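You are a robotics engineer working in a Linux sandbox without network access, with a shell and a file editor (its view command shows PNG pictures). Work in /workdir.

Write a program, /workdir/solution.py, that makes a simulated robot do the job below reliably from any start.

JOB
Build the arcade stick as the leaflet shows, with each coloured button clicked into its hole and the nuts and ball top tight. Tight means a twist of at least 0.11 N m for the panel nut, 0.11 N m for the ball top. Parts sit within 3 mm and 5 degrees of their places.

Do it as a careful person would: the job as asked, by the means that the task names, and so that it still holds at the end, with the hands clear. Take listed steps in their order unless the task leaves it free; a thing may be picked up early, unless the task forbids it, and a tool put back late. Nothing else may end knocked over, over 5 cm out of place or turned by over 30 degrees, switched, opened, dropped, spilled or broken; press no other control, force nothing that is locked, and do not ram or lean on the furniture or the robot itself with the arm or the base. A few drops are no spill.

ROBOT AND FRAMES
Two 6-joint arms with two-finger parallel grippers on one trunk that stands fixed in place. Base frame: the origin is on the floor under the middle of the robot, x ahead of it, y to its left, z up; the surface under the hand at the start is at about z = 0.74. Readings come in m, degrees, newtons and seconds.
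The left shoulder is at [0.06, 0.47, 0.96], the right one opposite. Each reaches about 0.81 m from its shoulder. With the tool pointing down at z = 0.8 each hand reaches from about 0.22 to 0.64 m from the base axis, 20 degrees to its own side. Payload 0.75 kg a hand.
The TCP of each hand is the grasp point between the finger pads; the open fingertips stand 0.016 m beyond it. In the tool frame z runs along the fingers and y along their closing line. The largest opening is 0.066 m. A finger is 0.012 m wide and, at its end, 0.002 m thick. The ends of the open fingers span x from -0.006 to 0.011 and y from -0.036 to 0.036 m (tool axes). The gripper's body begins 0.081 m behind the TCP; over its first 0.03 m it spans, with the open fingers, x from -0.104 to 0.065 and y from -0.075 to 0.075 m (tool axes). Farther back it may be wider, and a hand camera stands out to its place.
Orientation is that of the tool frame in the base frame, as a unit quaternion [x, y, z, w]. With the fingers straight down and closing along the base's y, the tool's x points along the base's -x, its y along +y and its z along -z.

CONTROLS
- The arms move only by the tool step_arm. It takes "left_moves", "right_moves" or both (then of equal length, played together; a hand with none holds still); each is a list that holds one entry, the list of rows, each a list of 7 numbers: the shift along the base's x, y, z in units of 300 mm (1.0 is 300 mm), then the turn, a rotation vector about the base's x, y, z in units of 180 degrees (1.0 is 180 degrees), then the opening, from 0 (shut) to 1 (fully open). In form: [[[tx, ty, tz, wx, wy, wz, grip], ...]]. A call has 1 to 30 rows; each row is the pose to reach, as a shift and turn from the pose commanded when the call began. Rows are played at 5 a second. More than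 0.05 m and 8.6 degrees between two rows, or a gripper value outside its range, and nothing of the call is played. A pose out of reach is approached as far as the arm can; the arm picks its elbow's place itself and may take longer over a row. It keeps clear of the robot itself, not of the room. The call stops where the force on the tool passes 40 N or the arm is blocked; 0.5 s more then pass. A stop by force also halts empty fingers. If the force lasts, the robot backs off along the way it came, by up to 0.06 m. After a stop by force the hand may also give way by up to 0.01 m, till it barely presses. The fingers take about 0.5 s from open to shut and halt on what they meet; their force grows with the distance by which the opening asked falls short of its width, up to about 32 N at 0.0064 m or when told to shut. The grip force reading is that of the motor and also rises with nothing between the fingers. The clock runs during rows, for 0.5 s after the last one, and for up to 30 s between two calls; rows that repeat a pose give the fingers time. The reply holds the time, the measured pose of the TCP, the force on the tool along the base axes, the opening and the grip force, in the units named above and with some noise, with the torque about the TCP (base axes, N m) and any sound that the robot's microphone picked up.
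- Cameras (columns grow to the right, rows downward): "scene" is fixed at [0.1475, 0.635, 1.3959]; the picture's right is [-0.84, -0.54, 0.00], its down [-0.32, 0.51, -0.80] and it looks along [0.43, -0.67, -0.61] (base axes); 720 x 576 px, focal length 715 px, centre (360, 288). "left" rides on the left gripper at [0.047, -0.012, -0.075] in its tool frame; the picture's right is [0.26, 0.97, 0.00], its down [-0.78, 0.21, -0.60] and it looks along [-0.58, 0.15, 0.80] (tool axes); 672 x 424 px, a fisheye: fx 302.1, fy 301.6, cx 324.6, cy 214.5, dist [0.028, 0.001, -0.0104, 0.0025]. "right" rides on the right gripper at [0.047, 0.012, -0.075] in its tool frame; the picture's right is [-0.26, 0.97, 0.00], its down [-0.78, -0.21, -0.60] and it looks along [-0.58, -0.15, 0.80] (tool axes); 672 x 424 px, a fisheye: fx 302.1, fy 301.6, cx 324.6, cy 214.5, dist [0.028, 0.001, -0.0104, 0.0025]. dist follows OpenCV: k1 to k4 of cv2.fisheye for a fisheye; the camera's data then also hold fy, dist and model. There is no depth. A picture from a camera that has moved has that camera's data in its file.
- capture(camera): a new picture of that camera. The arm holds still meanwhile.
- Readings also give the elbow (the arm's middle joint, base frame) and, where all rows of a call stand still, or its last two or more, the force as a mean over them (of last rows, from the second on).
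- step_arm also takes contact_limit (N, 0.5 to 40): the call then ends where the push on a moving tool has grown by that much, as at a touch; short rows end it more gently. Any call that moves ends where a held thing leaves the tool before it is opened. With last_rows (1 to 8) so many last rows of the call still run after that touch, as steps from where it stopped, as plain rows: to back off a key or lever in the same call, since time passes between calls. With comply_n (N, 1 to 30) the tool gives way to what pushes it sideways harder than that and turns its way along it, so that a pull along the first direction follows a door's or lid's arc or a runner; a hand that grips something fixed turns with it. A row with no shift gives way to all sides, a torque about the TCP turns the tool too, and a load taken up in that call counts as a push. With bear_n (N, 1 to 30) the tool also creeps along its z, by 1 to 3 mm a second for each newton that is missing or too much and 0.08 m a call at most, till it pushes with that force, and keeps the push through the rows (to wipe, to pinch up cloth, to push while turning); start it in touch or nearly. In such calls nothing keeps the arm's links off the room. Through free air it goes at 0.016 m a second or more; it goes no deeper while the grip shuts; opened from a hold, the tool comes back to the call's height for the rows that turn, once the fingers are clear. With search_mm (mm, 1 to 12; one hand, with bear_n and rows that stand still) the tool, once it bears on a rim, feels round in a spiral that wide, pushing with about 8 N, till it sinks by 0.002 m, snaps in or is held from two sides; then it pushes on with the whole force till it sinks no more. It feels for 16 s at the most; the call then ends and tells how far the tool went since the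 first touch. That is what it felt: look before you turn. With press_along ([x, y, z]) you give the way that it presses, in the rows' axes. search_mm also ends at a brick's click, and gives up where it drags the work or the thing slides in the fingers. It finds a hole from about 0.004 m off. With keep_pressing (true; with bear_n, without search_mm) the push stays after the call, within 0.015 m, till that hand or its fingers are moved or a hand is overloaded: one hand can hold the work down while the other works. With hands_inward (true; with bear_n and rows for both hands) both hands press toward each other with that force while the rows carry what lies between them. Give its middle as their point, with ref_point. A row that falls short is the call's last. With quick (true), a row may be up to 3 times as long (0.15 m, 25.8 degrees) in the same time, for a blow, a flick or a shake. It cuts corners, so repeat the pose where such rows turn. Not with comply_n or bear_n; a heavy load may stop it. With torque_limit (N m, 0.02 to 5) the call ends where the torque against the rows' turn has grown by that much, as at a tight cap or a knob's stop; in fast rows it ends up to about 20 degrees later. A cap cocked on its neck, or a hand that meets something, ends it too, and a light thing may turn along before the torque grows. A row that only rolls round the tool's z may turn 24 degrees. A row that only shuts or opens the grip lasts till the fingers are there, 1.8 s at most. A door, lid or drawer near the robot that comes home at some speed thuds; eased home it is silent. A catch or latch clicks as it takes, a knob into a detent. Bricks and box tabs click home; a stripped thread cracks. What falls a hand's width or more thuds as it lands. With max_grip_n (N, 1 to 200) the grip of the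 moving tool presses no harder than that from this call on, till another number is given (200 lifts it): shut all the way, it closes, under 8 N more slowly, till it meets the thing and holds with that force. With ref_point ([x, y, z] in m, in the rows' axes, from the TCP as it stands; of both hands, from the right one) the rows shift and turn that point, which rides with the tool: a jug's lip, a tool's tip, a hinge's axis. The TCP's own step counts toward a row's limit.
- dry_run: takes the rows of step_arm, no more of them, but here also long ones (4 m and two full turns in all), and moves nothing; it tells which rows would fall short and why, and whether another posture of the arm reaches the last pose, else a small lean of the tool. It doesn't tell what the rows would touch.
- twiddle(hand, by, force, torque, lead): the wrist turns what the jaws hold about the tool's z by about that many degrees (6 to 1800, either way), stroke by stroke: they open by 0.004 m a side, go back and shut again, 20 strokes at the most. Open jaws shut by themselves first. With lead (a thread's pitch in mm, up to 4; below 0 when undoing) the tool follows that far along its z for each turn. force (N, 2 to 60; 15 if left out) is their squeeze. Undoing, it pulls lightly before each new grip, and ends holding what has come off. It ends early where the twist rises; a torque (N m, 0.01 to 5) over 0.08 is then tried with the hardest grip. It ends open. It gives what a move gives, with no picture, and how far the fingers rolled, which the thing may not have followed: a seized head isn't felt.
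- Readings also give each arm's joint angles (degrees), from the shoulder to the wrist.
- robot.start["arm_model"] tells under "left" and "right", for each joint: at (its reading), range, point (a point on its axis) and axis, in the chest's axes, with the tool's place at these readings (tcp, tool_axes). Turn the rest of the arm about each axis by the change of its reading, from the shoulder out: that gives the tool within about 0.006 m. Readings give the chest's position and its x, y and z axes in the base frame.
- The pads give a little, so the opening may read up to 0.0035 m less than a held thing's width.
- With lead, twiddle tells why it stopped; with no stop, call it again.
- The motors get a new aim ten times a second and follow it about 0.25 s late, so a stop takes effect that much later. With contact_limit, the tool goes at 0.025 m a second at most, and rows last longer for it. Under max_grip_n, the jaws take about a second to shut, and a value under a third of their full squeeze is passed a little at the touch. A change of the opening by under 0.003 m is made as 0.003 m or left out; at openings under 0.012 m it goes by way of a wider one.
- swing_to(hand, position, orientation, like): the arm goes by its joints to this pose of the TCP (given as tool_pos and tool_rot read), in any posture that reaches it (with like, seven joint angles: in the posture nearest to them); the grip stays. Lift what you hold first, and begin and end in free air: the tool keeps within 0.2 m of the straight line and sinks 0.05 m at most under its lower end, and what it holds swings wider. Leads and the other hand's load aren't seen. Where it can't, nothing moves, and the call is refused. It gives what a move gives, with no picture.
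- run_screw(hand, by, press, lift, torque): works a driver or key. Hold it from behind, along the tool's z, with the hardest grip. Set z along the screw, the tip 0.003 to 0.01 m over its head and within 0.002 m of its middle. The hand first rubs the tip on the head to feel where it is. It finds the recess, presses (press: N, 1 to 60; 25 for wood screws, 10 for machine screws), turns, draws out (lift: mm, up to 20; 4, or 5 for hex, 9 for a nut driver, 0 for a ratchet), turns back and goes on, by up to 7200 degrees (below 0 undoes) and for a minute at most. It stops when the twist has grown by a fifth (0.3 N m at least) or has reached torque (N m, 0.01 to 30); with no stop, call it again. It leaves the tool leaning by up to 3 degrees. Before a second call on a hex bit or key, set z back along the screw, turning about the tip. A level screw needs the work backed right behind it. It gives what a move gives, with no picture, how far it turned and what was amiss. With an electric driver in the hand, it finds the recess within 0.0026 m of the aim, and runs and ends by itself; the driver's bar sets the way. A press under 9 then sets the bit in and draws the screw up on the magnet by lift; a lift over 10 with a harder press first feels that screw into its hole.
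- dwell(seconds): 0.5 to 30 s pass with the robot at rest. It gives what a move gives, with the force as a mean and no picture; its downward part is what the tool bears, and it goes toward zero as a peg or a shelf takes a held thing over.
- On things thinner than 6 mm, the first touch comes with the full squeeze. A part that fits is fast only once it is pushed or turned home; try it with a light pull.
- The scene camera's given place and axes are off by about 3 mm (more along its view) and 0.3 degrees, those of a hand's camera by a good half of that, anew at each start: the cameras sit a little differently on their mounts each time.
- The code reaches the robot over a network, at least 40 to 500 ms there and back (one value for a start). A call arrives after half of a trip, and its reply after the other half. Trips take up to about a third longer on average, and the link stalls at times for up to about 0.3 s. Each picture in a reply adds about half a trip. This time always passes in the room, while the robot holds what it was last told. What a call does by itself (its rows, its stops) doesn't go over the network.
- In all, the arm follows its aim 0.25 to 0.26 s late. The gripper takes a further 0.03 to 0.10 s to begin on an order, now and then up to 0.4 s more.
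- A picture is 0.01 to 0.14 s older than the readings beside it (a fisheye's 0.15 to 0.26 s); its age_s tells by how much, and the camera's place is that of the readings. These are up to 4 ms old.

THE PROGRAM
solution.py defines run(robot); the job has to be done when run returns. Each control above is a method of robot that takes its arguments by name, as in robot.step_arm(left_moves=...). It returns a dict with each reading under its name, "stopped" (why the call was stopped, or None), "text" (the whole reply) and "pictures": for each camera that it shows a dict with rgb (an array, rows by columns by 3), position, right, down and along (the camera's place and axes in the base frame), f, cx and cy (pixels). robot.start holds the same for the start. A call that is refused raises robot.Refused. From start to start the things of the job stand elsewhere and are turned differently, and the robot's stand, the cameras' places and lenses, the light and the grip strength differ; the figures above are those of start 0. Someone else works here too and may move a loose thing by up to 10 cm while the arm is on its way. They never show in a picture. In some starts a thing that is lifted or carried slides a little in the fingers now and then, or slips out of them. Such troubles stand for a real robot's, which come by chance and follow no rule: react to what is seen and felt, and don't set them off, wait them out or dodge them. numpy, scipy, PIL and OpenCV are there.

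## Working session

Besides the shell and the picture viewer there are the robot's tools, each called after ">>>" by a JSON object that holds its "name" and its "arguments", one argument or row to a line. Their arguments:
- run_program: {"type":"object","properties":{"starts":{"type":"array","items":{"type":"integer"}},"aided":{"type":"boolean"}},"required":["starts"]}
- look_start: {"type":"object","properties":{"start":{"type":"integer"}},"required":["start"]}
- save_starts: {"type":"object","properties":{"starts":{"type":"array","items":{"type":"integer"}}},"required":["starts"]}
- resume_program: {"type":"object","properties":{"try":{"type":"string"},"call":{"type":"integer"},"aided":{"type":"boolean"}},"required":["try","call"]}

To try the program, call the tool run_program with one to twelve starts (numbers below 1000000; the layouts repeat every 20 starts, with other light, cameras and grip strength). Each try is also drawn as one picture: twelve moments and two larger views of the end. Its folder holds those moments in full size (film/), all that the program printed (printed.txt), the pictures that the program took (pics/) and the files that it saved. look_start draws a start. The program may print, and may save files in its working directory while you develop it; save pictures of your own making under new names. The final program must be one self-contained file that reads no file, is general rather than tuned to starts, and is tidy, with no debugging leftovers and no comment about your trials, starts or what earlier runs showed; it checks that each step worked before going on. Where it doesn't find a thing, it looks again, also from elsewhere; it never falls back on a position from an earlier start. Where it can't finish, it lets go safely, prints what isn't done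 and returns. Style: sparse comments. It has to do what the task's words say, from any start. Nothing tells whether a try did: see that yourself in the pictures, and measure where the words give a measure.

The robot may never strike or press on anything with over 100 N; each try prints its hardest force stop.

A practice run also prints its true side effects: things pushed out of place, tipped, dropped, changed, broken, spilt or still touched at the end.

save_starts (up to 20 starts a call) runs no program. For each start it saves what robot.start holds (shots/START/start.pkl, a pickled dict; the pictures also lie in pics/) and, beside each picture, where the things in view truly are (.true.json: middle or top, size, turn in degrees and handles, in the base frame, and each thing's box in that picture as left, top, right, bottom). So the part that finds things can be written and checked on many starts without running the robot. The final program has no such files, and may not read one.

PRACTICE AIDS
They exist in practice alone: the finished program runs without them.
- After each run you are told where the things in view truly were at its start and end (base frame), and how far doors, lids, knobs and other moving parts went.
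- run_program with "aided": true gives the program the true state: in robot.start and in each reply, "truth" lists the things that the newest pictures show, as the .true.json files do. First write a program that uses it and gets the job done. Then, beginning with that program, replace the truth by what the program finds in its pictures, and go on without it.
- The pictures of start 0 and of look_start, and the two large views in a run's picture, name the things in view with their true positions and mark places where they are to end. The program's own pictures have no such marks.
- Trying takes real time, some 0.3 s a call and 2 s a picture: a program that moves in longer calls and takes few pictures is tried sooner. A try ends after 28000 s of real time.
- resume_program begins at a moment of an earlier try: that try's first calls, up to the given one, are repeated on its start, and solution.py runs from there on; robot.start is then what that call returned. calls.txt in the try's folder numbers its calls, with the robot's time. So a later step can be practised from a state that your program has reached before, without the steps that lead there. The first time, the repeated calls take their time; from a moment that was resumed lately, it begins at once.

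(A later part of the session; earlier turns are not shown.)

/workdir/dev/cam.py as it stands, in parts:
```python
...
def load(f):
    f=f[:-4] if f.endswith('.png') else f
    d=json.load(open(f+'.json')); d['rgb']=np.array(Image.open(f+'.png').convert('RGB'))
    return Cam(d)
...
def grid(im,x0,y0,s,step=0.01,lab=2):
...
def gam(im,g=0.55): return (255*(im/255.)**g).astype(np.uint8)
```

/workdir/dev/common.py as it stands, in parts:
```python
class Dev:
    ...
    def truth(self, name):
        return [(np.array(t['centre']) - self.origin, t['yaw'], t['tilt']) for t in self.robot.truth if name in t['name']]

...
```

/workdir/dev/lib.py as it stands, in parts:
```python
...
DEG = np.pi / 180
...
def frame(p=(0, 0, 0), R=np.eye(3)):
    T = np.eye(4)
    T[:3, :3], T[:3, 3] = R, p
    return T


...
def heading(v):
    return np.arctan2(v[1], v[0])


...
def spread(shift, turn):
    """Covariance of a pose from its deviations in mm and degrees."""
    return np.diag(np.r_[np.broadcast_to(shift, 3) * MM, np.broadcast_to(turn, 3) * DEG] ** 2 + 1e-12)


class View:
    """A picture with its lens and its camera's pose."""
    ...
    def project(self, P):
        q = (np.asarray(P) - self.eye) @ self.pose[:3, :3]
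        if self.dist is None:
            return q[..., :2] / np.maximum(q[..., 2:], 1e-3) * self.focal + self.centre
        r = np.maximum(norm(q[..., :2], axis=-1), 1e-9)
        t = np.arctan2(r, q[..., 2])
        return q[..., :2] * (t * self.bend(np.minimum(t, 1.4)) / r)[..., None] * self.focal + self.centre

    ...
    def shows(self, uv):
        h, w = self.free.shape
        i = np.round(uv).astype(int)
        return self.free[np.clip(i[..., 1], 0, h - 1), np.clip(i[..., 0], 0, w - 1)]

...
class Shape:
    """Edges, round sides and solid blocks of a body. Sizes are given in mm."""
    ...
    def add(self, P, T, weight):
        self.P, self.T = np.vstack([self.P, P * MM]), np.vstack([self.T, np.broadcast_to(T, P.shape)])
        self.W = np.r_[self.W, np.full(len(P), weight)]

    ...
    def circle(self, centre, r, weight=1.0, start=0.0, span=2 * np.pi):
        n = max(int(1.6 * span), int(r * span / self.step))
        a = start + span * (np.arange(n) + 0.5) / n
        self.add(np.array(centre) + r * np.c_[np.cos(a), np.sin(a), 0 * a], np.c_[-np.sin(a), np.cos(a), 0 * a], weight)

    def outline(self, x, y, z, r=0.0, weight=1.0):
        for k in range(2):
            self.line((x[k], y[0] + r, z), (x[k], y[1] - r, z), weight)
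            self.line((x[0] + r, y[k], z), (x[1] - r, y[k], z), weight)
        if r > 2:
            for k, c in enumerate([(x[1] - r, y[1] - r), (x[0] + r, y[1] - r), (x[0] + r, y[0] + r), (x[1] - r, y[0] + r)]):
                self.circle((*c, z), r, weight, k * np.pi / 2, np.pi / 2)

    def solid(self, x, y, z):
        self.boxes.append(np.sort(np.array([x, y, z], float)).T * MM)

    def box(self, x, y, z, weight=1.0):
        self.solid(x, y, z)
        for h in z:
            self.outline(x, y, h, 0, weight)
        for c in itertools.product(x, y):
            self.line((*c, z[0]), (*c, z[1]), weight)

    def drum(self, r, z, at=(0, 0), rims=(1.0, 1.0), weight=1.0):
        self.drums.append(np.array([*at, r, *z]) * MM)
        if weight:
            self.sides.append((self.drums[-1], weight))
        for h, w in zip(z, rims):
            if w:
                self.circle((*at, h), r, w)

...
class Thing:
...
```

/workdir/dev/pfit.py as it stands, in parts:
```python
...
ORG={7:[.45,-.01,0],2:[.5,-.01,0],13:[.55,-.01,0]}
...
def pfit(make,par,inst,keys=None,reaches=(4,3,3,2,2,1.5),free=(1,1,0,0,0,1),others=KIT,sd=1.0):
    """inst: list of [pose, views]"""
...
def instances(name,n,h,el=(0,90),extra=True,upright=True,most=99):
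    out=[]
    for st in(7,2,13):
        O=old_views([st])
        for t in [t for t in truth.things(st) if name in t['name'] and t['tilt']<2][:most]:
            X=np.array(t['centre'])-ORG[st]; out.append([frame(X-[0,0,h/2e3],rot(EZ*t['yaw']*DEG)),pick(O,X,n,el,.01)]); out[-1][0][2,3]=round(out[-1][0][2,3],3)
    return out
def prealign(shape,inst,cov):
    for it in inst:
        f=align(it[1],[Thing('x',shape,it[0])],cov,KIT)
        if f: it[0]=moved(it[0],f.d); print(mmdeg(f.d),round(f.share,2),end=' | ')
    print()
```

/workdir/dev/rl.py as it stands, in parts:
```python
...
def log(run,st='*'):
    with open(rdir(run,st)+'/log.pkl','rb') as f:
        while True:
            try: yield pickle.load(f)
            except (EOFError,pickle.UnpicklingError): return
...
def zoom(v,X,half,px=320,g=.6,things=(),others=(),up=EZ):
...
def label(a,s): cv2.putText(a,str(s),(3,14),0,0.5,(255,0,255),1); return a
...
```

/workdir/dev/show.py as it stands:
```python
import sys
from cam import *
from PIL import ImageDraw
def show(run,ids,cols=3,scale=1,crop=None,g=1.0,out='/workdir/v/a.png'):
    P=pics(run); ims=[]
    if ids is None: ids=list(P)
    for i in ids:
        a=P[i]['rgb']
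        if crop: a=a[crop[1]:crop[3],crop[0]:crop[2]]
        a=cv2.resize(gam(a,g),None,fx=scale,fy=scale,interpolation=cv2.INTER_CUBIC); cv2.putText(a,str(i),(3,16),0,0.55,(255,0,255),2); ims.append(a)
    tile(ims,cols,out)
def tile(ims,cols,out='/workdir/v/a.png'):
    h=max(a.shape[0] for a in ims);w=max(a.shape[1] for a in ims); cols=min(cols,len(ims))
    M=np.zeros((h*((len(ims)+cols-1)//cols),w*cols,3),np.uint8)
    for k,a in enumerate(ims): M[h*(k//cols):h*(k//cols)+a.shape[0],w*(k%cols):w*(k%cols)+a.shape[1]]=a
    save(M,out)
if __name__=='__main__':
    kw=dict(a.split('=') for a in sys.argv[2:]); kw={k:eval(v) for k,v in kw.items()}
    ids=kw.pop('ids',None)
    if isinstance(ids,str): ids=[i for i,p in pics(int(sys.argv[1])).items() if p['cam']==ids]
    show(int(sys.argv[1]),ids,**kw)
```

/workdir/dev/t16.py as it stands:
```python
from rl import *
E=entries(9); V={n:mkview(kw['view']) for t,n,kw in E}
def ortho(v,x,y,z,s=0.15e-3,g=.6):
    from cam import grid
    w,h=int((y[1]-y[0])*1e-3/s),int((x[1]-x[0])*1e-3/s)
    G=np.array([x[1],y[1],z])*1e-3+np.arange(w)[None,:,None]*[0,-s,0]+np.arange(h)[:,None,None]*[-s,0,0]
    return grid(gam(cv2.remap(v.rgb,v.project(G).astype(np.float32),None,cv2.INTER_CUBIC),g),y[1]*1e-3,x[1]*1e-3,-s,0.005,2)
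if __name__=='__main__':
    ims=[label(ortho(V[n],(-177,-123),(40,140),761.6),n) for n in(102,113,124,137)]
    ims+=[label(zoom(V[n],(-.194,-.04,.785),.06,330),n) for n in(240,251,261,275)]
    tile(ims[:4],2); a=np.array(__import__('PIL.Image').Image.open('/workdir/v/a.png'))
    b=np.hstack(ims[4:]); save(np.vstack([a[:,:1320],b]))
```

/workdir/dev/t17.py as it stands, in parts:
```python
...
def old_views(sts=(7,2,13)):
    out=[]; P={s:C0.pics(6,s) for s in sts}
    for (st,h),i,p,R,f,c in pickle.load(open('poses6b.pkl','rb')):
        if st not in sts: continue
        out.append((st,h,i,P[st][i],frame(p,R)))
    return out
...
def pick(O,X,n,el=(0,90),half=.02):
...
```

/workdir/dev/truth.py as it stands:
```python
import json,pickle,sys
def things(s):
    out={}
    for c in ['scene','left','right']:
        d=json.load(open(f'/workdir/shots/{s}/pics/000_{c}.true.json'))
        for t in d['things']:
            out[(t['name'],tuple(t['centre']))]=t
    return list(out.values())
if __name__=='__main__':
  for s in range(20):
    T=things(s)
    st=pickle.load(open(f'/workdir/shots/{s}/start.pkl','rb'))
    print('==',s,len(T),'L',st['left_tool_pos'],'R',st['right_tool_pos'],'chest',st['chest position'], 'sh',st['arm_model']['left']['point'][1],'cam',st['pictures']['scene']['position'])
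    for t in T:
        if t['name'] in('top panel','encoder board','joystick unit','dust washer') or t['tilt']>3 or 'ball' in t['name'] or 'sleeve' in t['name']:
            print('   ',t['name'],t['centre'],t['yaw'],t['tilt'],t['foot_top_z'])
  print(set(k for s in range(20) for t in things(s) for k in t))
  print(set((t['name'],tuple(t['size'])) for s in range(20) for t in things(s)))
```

View /workdir/v/a.png

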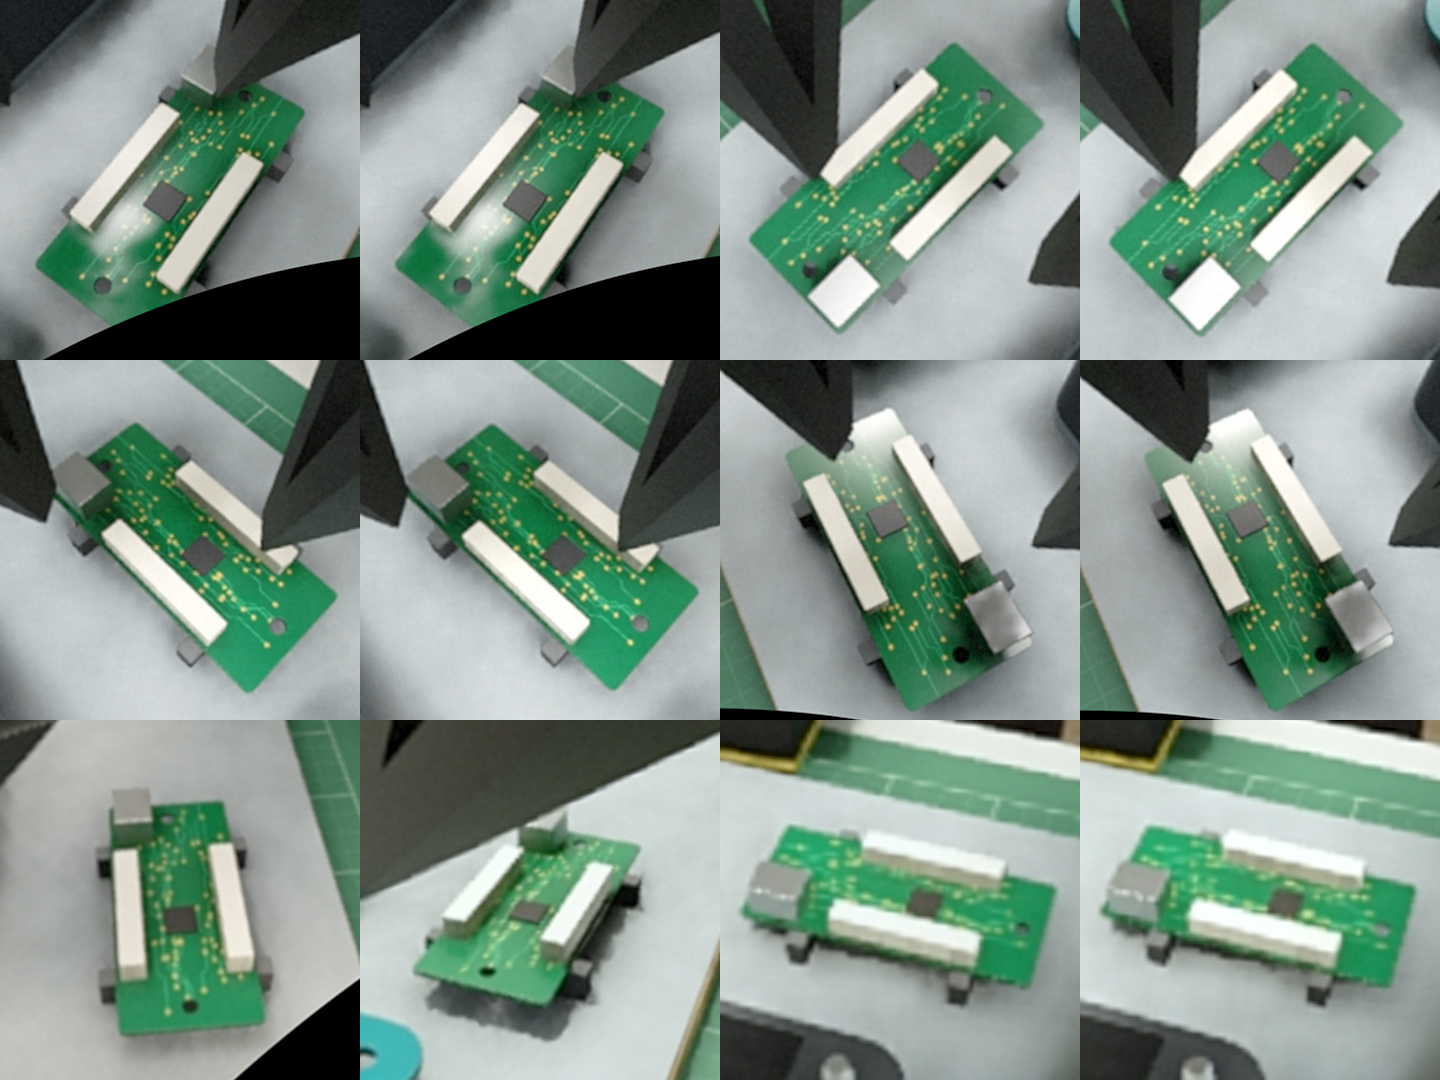

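```bash
cd /workdir/dev; cat > t22.py <<'E'
from pfit import *
from t16 import V
O=old_views([7,2,13])
def board(p):
    s=Shape(2.0); t=1.6
    s.outline((-p['x'],p['x']),(-p['y'],p['y']),t,1); s.solid((-p['x'],p['x']),(-p['y'],p['y']),(0,t))
    for k in(1,-1):
        s.circle((0,k*p['hy'],t),p['hr'])
        s.box((k*p['h0'],k*p['h1']),(p['ha'],p['hb']),(t,p['hz']))
    s.box((p['u0'],p['u1']),(p['ua'],p['ub']),(t,p['uz']))
    s.box((-p['c'],p['c']),(p['cy']-p['c'],p['cy']+p['c']),(t,p['cz']))
    return s
par=dict(x=20,y=45,hy=38.2,hr=2.2,h0=12.5,h1=18.5,ha=-18,hb=29,hz=7.5,u0=6,u1=18,ua=-44,ub=-28,uz=12,c=5,cy=7.5,cz=3)
vs=[V[n] for n in (102,113,124,137)]+pick(O,(-.15,.09,.765),12,(10,90),.02)
inst=[[frame((-.15,.091,.760)),vs]]
prealign(board(par),inst,spread((3,3,1),(0,0,1)))
par=pfit(board,par,inst,free=(1,1,1,0,0,1),reaches=(5,4,3,3,2,2,2,1.5),sd=2); print(inst[0][0][:3,3]*1e3,heading(inst[0][0][:3,0])/DEG)
tile([zoom(v,(-.15,.09,.762),.055,340,things=[Thing('b',board(par),inst[0][0])]) for v in vs[:8]],4)
E
python3 t22.py
```

```text
[ 0.26 -0.94 -0.41  0.    0.    0.07] 0.34 | 
rms 0.29 share 0.47 x=20.07(0.04) y=44.89(0.08) hy=37.94(0.10) hr=2.05(0.05) h0=11.36(0.03) h1=18.65(0.04) ha=-16.08(0.09) hb=28.15(0.09) hz=8.74(0.13) u0=6.03(0.07) u1=18.04(0.08) ua=-43.35(0.20) ub=-25.94(0.09) uz=11.57(0.19) c=5.01(0.04) cy=8.11(0.07) cz=2.51(0.25)
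[-149.65   89.79  760.17] -0.008832736974772588
```

View /workdir/v/a.png

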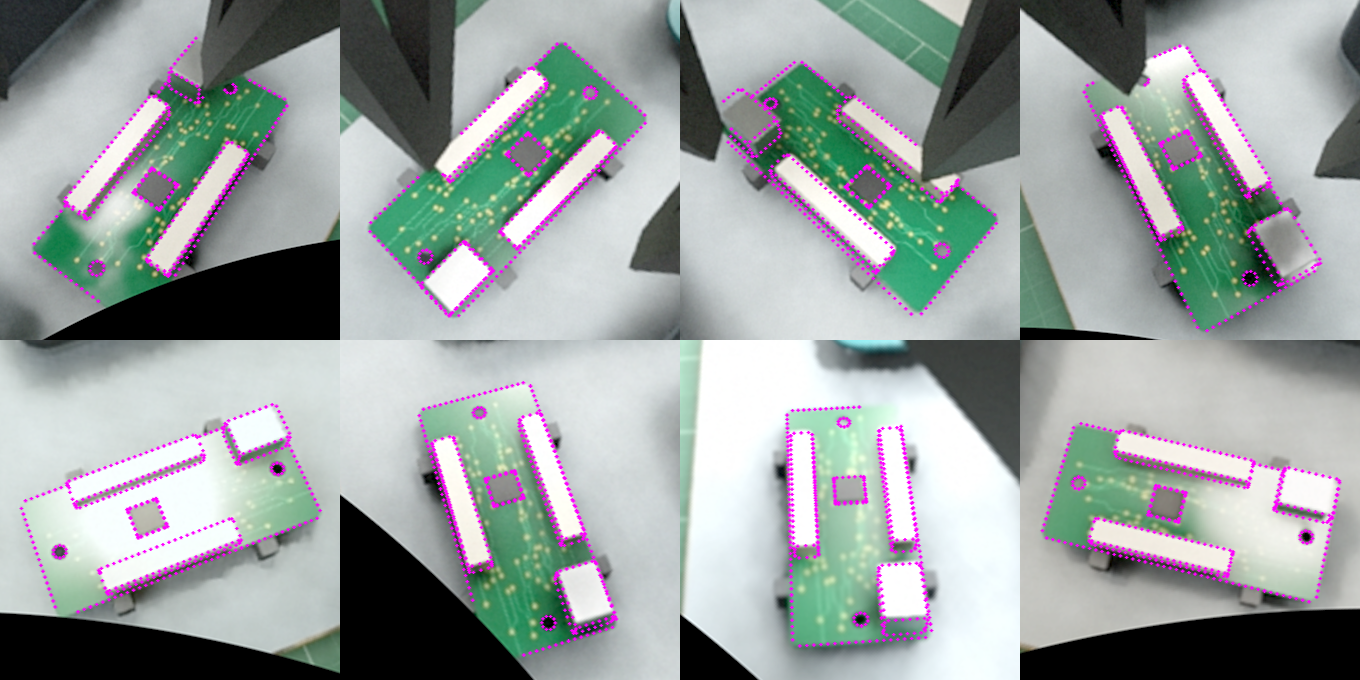

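```bash
cd /workdir/dev; cat > t23.py <<'E'
from pfit import *
ims=[]
for name,h,half in(('button',30,.026),('nut',13,.018),('sleeve',36,.026),('washer',2,.028)):
    inst=instances(name,3,h,(8,45),most=2)+instances(name,1,h,(65,90),most=1)
    L=[zoom(v,T[:3,3]+[0,0,h/2e3],half,180,g=.6) for T,V in inst for v in V[:1 if name in('button','nut') else 2]]
    ims+=(L+L[:8])[:8]
    inst=instances(name,4,h,(8,30),most=1)
    L=[zoom(v,T[:3,3]+[0,0,h/2e3],half,180,g=.6) for T,V in inst for v in V[:3]]
    if name in('button','nut'): ims+=(L+L+L+L)[:8]
tile(ims,8)
E
python3 t23.py
```

```text
(no output)
```

View /workdir/v/a.png

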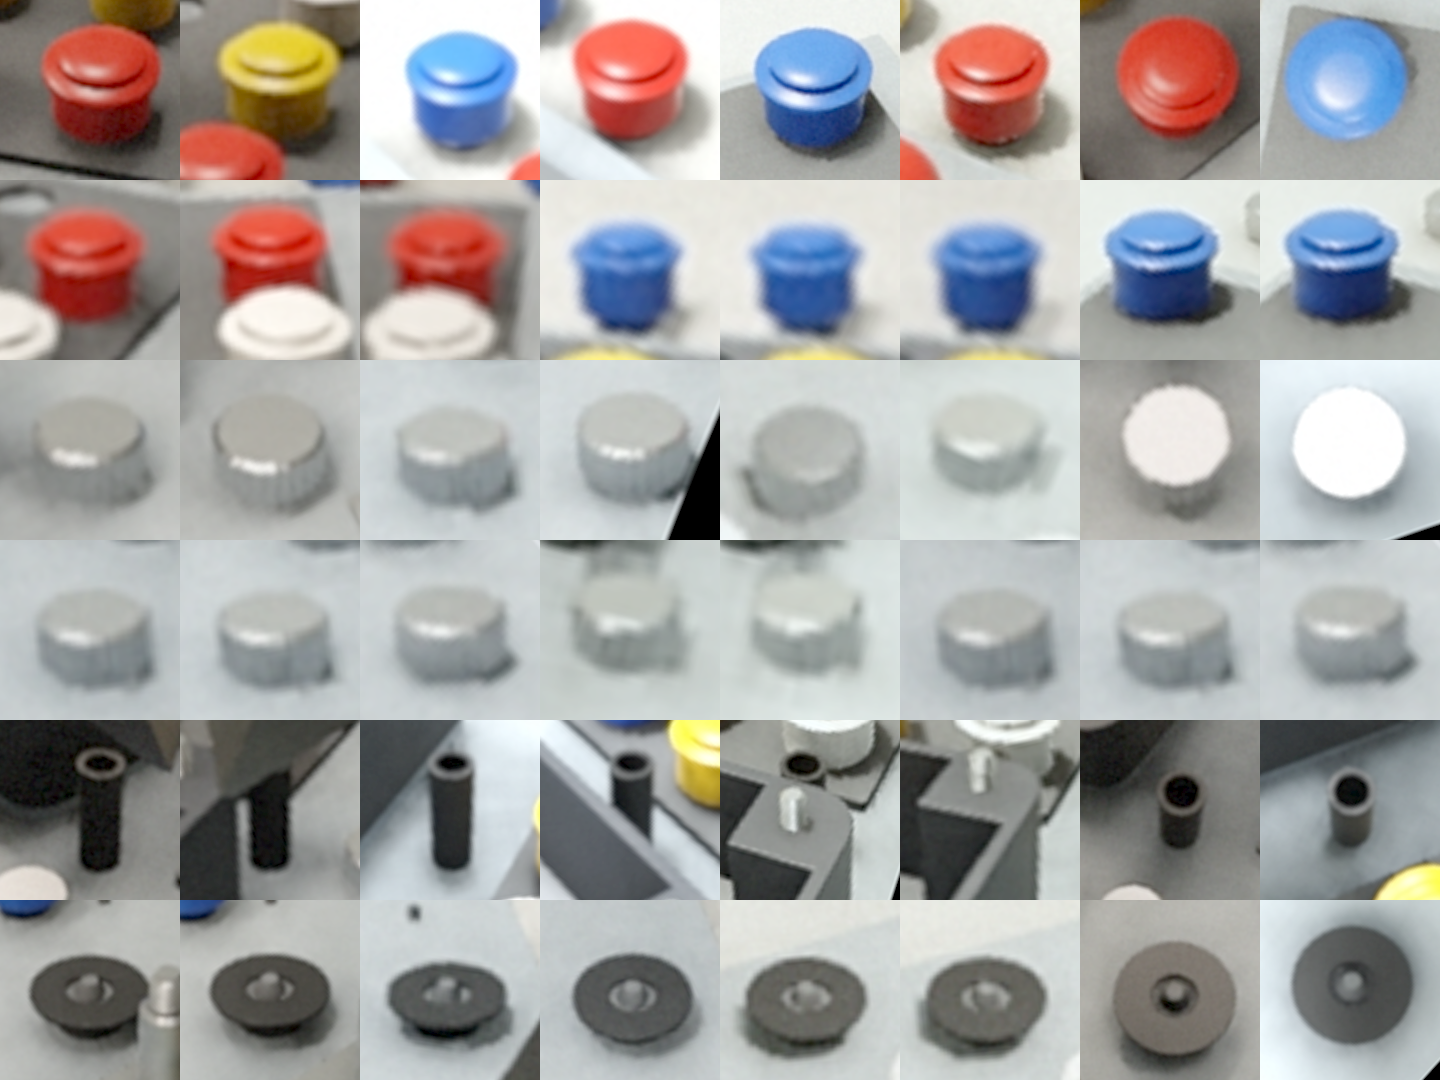

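```bash
cd /workdir/dev; cat > t24.py <<'E'
from pfit import *
def button(p):
    s=Shape(2.0)
    s.drum(p['br'],(p['b0'],p['r0']),rims=(1,0)); s.drum(p['rr'],(p['r0'],p['r1']),rims=(1,.5)); s.drum(p['dr'],(p['r1'],p['d1']),rims=(.7,.3))
    return s
def nut(p):
    s=Shape(1.5); s.drum(p['r'],(p['z0'],p['z1']-p['c']),rims=(1,1)); s.circle((0,0,p['z1']),p['r']-p['c'],.5); return s
def sleeve(p):
    s=Shape(1.5); s.drum(p['r'],(0,p['h'])); s.circle((0,0,p['h']),p['ri']); return s
def washer(p):
    s=Shape(1.5); s.drum(p['r'],(0,p['h'])); s.circle((0,0,p['h']),p['ri']); return s
ims=[]
for name,mk_,par,h,half in(('button',button,dict(br=14.7,b0=5,r0=23,rr=16.5,r1=25.5,dr=12.5,d1=28.5),30,.026),('nut',nut,dict(r=11,z0=3,z1=13,c=.8),13,.018),('sleeve',sleeve,dict(r=6.5,h=36,ri=5),36,.026),('washer',washer,dict(r=18.5,h=2,ri=7),2,.028)):
    inst=instances(name,6,h,(15,90),most=3)
    prealign(mk_(par),inst,spread((2,2,0),0))
    par=pfit(mk_,par,inst,free=(1,1,0,0,0,0),reaches=(3,3,2,2,2,1.5),sd=1.5); print(name,[i[0][:3,3]*1e3 for i in inst][:3])
    L=[zoom(v,T[:3,3]+[0,0,h/2e3],half,180,g=.6,things=[Thing('x',mk_(par),T)]) for T,V in inst for v in V[:3]]
    ims+=(L+L)[:8]
tile(ims,8)
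E
python3 t24.py
```

```text
[ 0.96 -2.88  0.   -0.    0.   -0.  ] 0.4 | [ 0.16 -0.94 -0.    0.    0.   -0.  ] 0.33 | [ 0.91 -0.59 -0.   -0.   -0.    0.  ] 0.35 | [ 1.31 -2.24 -0.   -0.    0.   -0.  ] 0.39 | [ 1.12 -2.08 -0.    0.    0.   -0.  ] 0.36 | [ 0.96 -1.19  0.   -0.    0.   -0.  ] 0.34 | [ 0.65 -1.67 -0.   -0.   -0.    0.  ] 0.44 | [ 0.35 -1.74 -0.   -0.   -0.    0.  ] 0.38 | [ 0.43 -1.91 -0.    0.   -0.    0.  ] 0.43 | 
rms 0.30 share 0.47 br=14.40(0.05) b0=6.78(0.23) r0=23.91(0.19) rr=16.69(0.03) r1=23.99(0.19) dr=11.90(0.06) d1=28.37(0.21)
button [array([ -40.01, -238.92,  750.  ]), array([  10.77, -237.35,  750.  ]), array([  63.67, -236.57,  750.  ])]
[ 0.89 -2.01 -0.   -0.    0.    0.  ] 0.44 | [ 0.19 -1.5  -0.   -0.    0.    0.  ] 0.39 | [ 0.37 -2.17  0.    0.    0.    0.  ] 0.36 | [ 0.75 -0.65  0.    0.    0.    0.  ] 0.38 | [ 0.09 -1.19  0.    0.   -0.    0.  ] 0.45 | [ 0.37 -1.41 -0.   -0.   -0.    0.  ] 0.38 | [-0.12 -0.33 -0.    0.    0.    0.  ] 0.43 | [ 1.59 -0.93 -0.    0.   -0.   -0.  ] 0.37 | [-0.88 -0.77 -0.   -0.    0.    0.  ] 0.57 | 
rms 0.33 share 0.38 r=10.60(0.03) z0=2.06(0.23) z1=12.17(0.20) c=0.09(0.04)
nut [array([-101.94, -148.06,  750.  ]), array([-116.44,  -97.39,  750.  ]), array([-133.35, -302.1 ,  750.  ])]
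[ 1.34 -2.26 -0.    0.   -0.    0.  ] 0.47 | [ 0.06 -0.12 -0.   -0.    0.   -0.  ] 0.32 | [-0.49  0.08  0.    0.   -0.   -0.  ] 0.29 | 
rms 0.28 share 0.40 r=6.21(0.03) h=35.85(0.19) ri=4.56(0.06)
sleeve [array([ -68.9 , -141.18,  750.  ]), array([   3.99, -142.48,  750.  ]), array([ -52.  , -138.51,  750.  ])]
[ 0.95 -1.84  0.   -0.   -0.    0.  ] 0.5 | [ 0.25  0.89 -0.   -0.   -0.    0.  ] 0.43 | [ 0.07 -0.62 -0.    0.    0.    0.  ] 0.48 | 
rms 0.23 share 0.68 r=19.05(0.02) h=0.19(0.10) ri=7.00(1.50)
washer [array([-166.4 , -166.92,  760.  ]), array([-167.38, -165.5 ,  760.  ]), array([-167.27, -165.58,  760.  ])]
```

View /workdir/v/a.png

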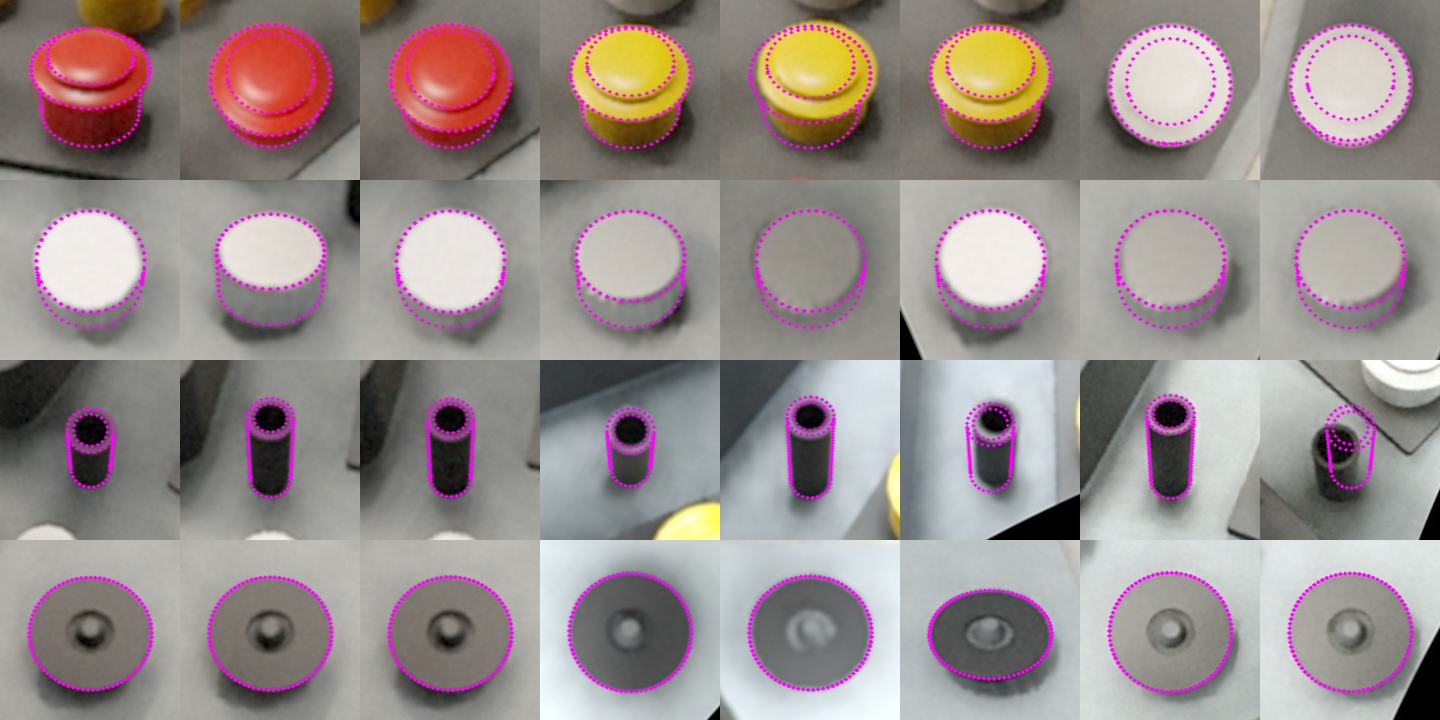

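```bash
cd /workdir/dev; cat > t25.py <<'E'
from pfit import *
import json
from PIL import Image
O=old_views([7,2,13]); ims=[]
for st in (7,2,13):
    t=[t for t in truth.things(st) if 'joy' in t['name']][0]; X=np.array(t['centre'])-ORG[st]-[0,0,.025]
    vs=pick([o for o in O if o[0]==st],X,40,(5,50),.012)
    az=[(heading(v.eye-X)/DEG-t['yaw'])%360 for v in vs]; used=set()
    for v,a in zip(vs,az):
        if int(a//25) in used: continue
        used.add(int(a//25)); ims.append(label(zoom(v,X,.05,240,g=.45),'%d az %d'%(st,a)))
for s in range(20):
    st=pickle.load(open(f'/workdir/shots/{s}/start.pkl','rb')); t=[t for t in truth.things(s) if 'joy' in t['name']][0]; X=np.array(t['centre'])-[0,0,.02]
    for c,p in st['pictures'].items():
        v=View(p,frame(p['position'],np.array([p['right'],p['down'],p['along']]).T))
        if c!='scene' and v.shows(v.project(X+.03*np.array([[0,0,0],[1,1,0],[-1,1,0],[1,-1,0],[-1,-1,0]]))).all() and (t['tilt']>20): ims.append(label(zoom(v,X,.07,240,g=.45),'%d az %d'%(s,(heading(v.eye-X)/DEG-t['yaw'])%360)))
        if c=='scene' and s in(17,3,0,13,1,6,9,10): ims.append(label(zoom(v,X,.07,240,g=.45),'%d az %d'%(s,(heading(v.eye-X)/DEG-t['yaw'])%360)))
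tile(ims,6)
E
python3 t25.py
```

```text
(no output)
```

View /workdir/v/a.png

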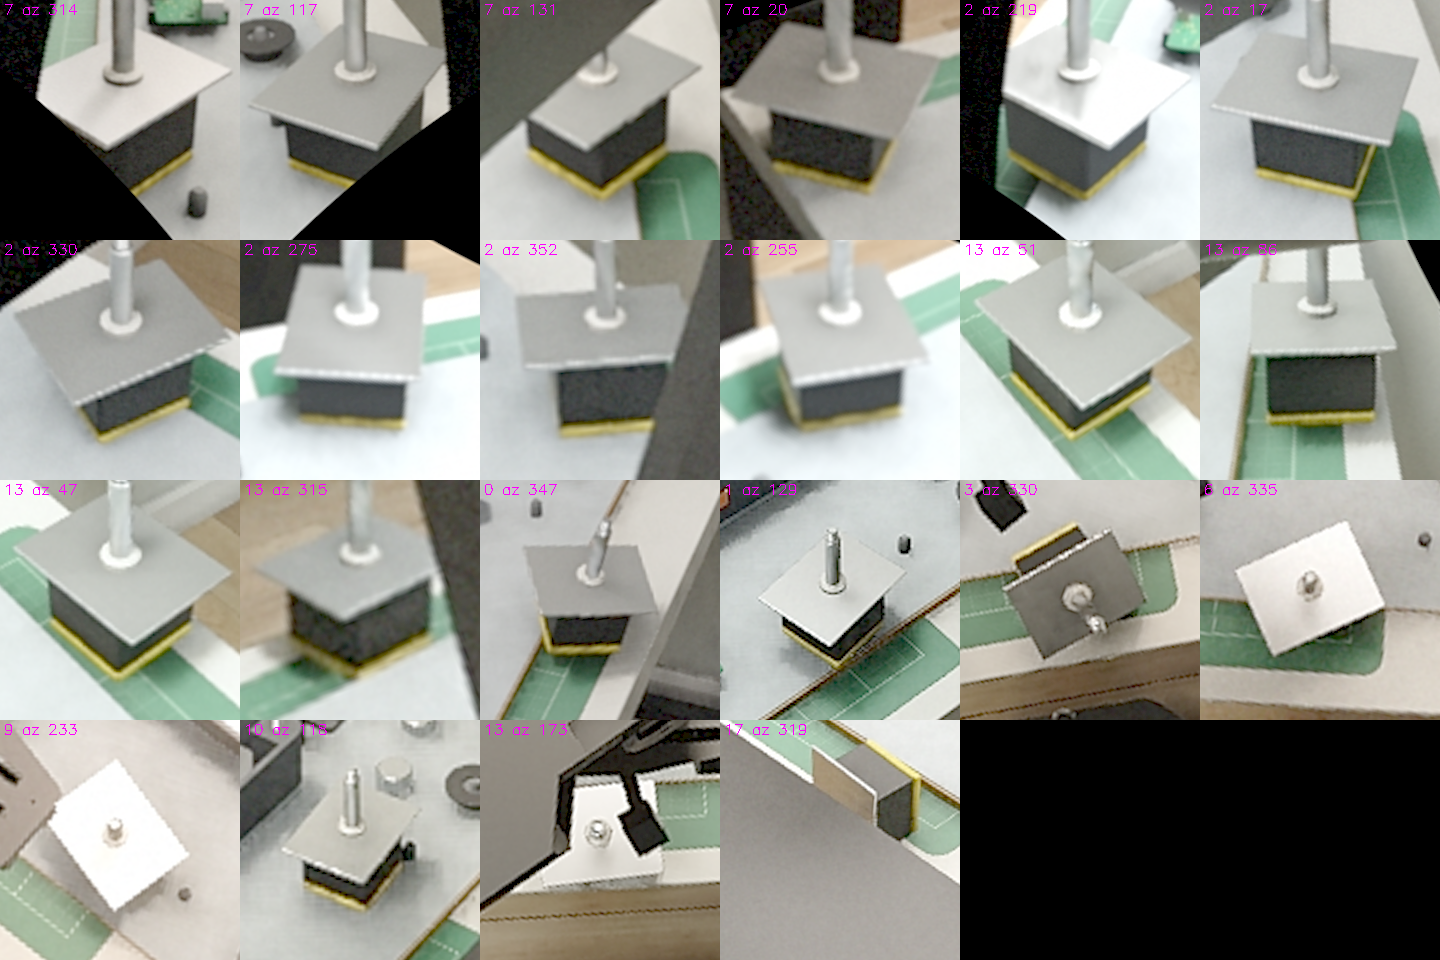

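```bash
cd /workdir/dev; grep -E "press|sag" ../runs/009_start2/out.txt | cut -c1-230; python3 - <<'E'
from rl import *
for t,n,kw in log(9):
    if t=='call' and n in(305,): print(kw['reply']['text'])
E
```

```text
20 offsets [-1.8  -0.12  0.12  5.43 -1.96 -1.29] sag [-0.   -1.33 -0.27  0.03 -0.12 -0.03] band [0.08 0.99 0.09 0.19 0.09 0.15]
137 sag [-0.12 -1.04 -0.55  0.01 -0.04 -0.2 ] band [0.14 0.78 0.44 0.1  0.09 0.23]
156 offsets [ 0.29 -0.49  0.42 -0.53  0.12 -2.08] sag [-0.02 -1.39 -0.28 -0.04 -0.15  0.03] band [0.11 0.77 0.06 0.04 0.   0.33]
297 sag [ 0.05 -0.93 -0.43 -0.12 -0.04  0.21] band [0.11 0.79 0.17 0.   0.   0.05]
306 press 0 [ 0.06  0.09 -9.61  0.05  0.05 -0.03] F [-0.31 -0.3   1.64] e [-0.05 -0.32 -0.1  -0.15 -0.28  0.21] tau [ 0.01 -0.59 -0.1  -0.03  0.23  0.01]
307 press 1 [ -0.06  -0.04 -13.3    0.05   0.08  -0.05] F [-0.38  0.15  1.62] e [-0.04 -0.27 -0.14 -0.17 -0.32  0.23] tau [ 0.24 -0.67 -0.24  0.01  0.14 -0.05]
308 press 2 [  0.09  -0.35 -18.28   0.02   0.11  -0.  ] F [-0.99 -1.29  1.58] e [-0.   -0.38 -0.14 -0.18 -0.25  0.31] tau [-0.01 -0.35  0.33 -0.09  0.44 -0.05]
309 press 3 [  0.18  -0.26 -18.37   0.04   0.1   -0.  ] F [-5.45 -6.88  8.14] e [-0.    0.06 -0.56 -0.19 -0.69  0.32] tau [-0.24 -2.38  1.2  -0.06  1.71  0.  ]
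310 press 4 [  0.29  -0.25 -18.48  -0.01   0.14  -0.01] F [ -9.75 -10.96  15.58] e [ 0.01  0.46 -0.48 -0.19 -1.24  0.32] tau [-0.02 -4.86  1.62  0.02  2.96  0.03]
311 press 5 [  0.49  -0.15 -18.58  -0.03   0.12   0.  ] F [-12.53 -13.83  23.13] e [ 0.01  0.89 -0.43 -0.17 -1.71  0.32] tau [ 0.09 -7.77  1.3   0.05  3.82  0.  ]
clock: 617.4
left_tool_pos: [0.3605, 0.4154, 0.9846]
left_tool_rot: [0.084, 0.995, -0.049, -0.013]
left_wrist_force: [0.0, -0.2, 0.3]
left_ft_torque: [0.01, 0.01, -0.03]
left_gripper_width: 0.05
left_grasp_force: 0.1
left_joint angles: [6.6, -7.4, 0.0, 113.2, 5.8, 75.6, -4.7]
left_elbow: [0.08, 0.4679, 1.2648]
right_tool_pos: [0.3908, -0.0966, 0.7841]
right_tool_rot: [-0.386, 0.923, 0.004, 0.006]
right_wrist_force: [-0.8, -0.7, -0.2]
right_ft_torque: [0.05, -0.05, -0.02]
right_gripper_width: 0.0
right_grasp_force: 14.5
right_joint angles: [48.4, 41.5, 0.0, 81.1, 0.2, 56.6, 2.8]
right_elbow: [0.2221, -0.288, 1.1451]
right joints allow a turn about the tool's z of: [170.0, -170.0]
chest position: [0.0, -0.0, 0.9601]
chest axes: [[1.0, 0.0, 0.0], [0.0, 1.0, 0.0], [0.0, 0.0, 1.0]]
```

```bash
cd /workdir/dev; cat > t26.py <<'E'
from pfit import *
from cam import grid
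def ortho(v,x,y,z,s=1.5e-3,g=.6):
    w,h=int((y[1]-y[0])*1e-3/s),int((x[1]-x[0])*1e-3/s)
    G=np.array([x[1],y[1],z])*1e-3+np.arange(w)[None,:,None]*[0,-s,0]+np.arange(h)[:,None,None]*[-s,0,0]
    return grid(gam(cv2.remap(v.rgb,v.project(G).astype(np.float32),None,cv2.INTER_CUBIC),g),y[1]*1e-3,x[1]*1e-3,-s,0.1,1)
ims=[]
for s in range(0,20):
    st=pickle.load(open(f'/workdir/shots/{s}/start.pkl','rb')); b=[t for t in truth.things(s) if 'top panel' in t['name']][0]['centre']; org=np.array([b[0]+.035,b[1]-.238,0])
    p=st['pictures']['scene']; v=View(p,frame(p['position']-org,np.array([p['right'],p['down'],p['along']]).T))
    ims.append(label(ortho(v,(-300,400),(-550,550),740,s=3.1e-3),'%d %s'%(s,np.round(v.eye,2))))
tile(ims,4)
E
python3 t26.py
```

```text
(no output)
```

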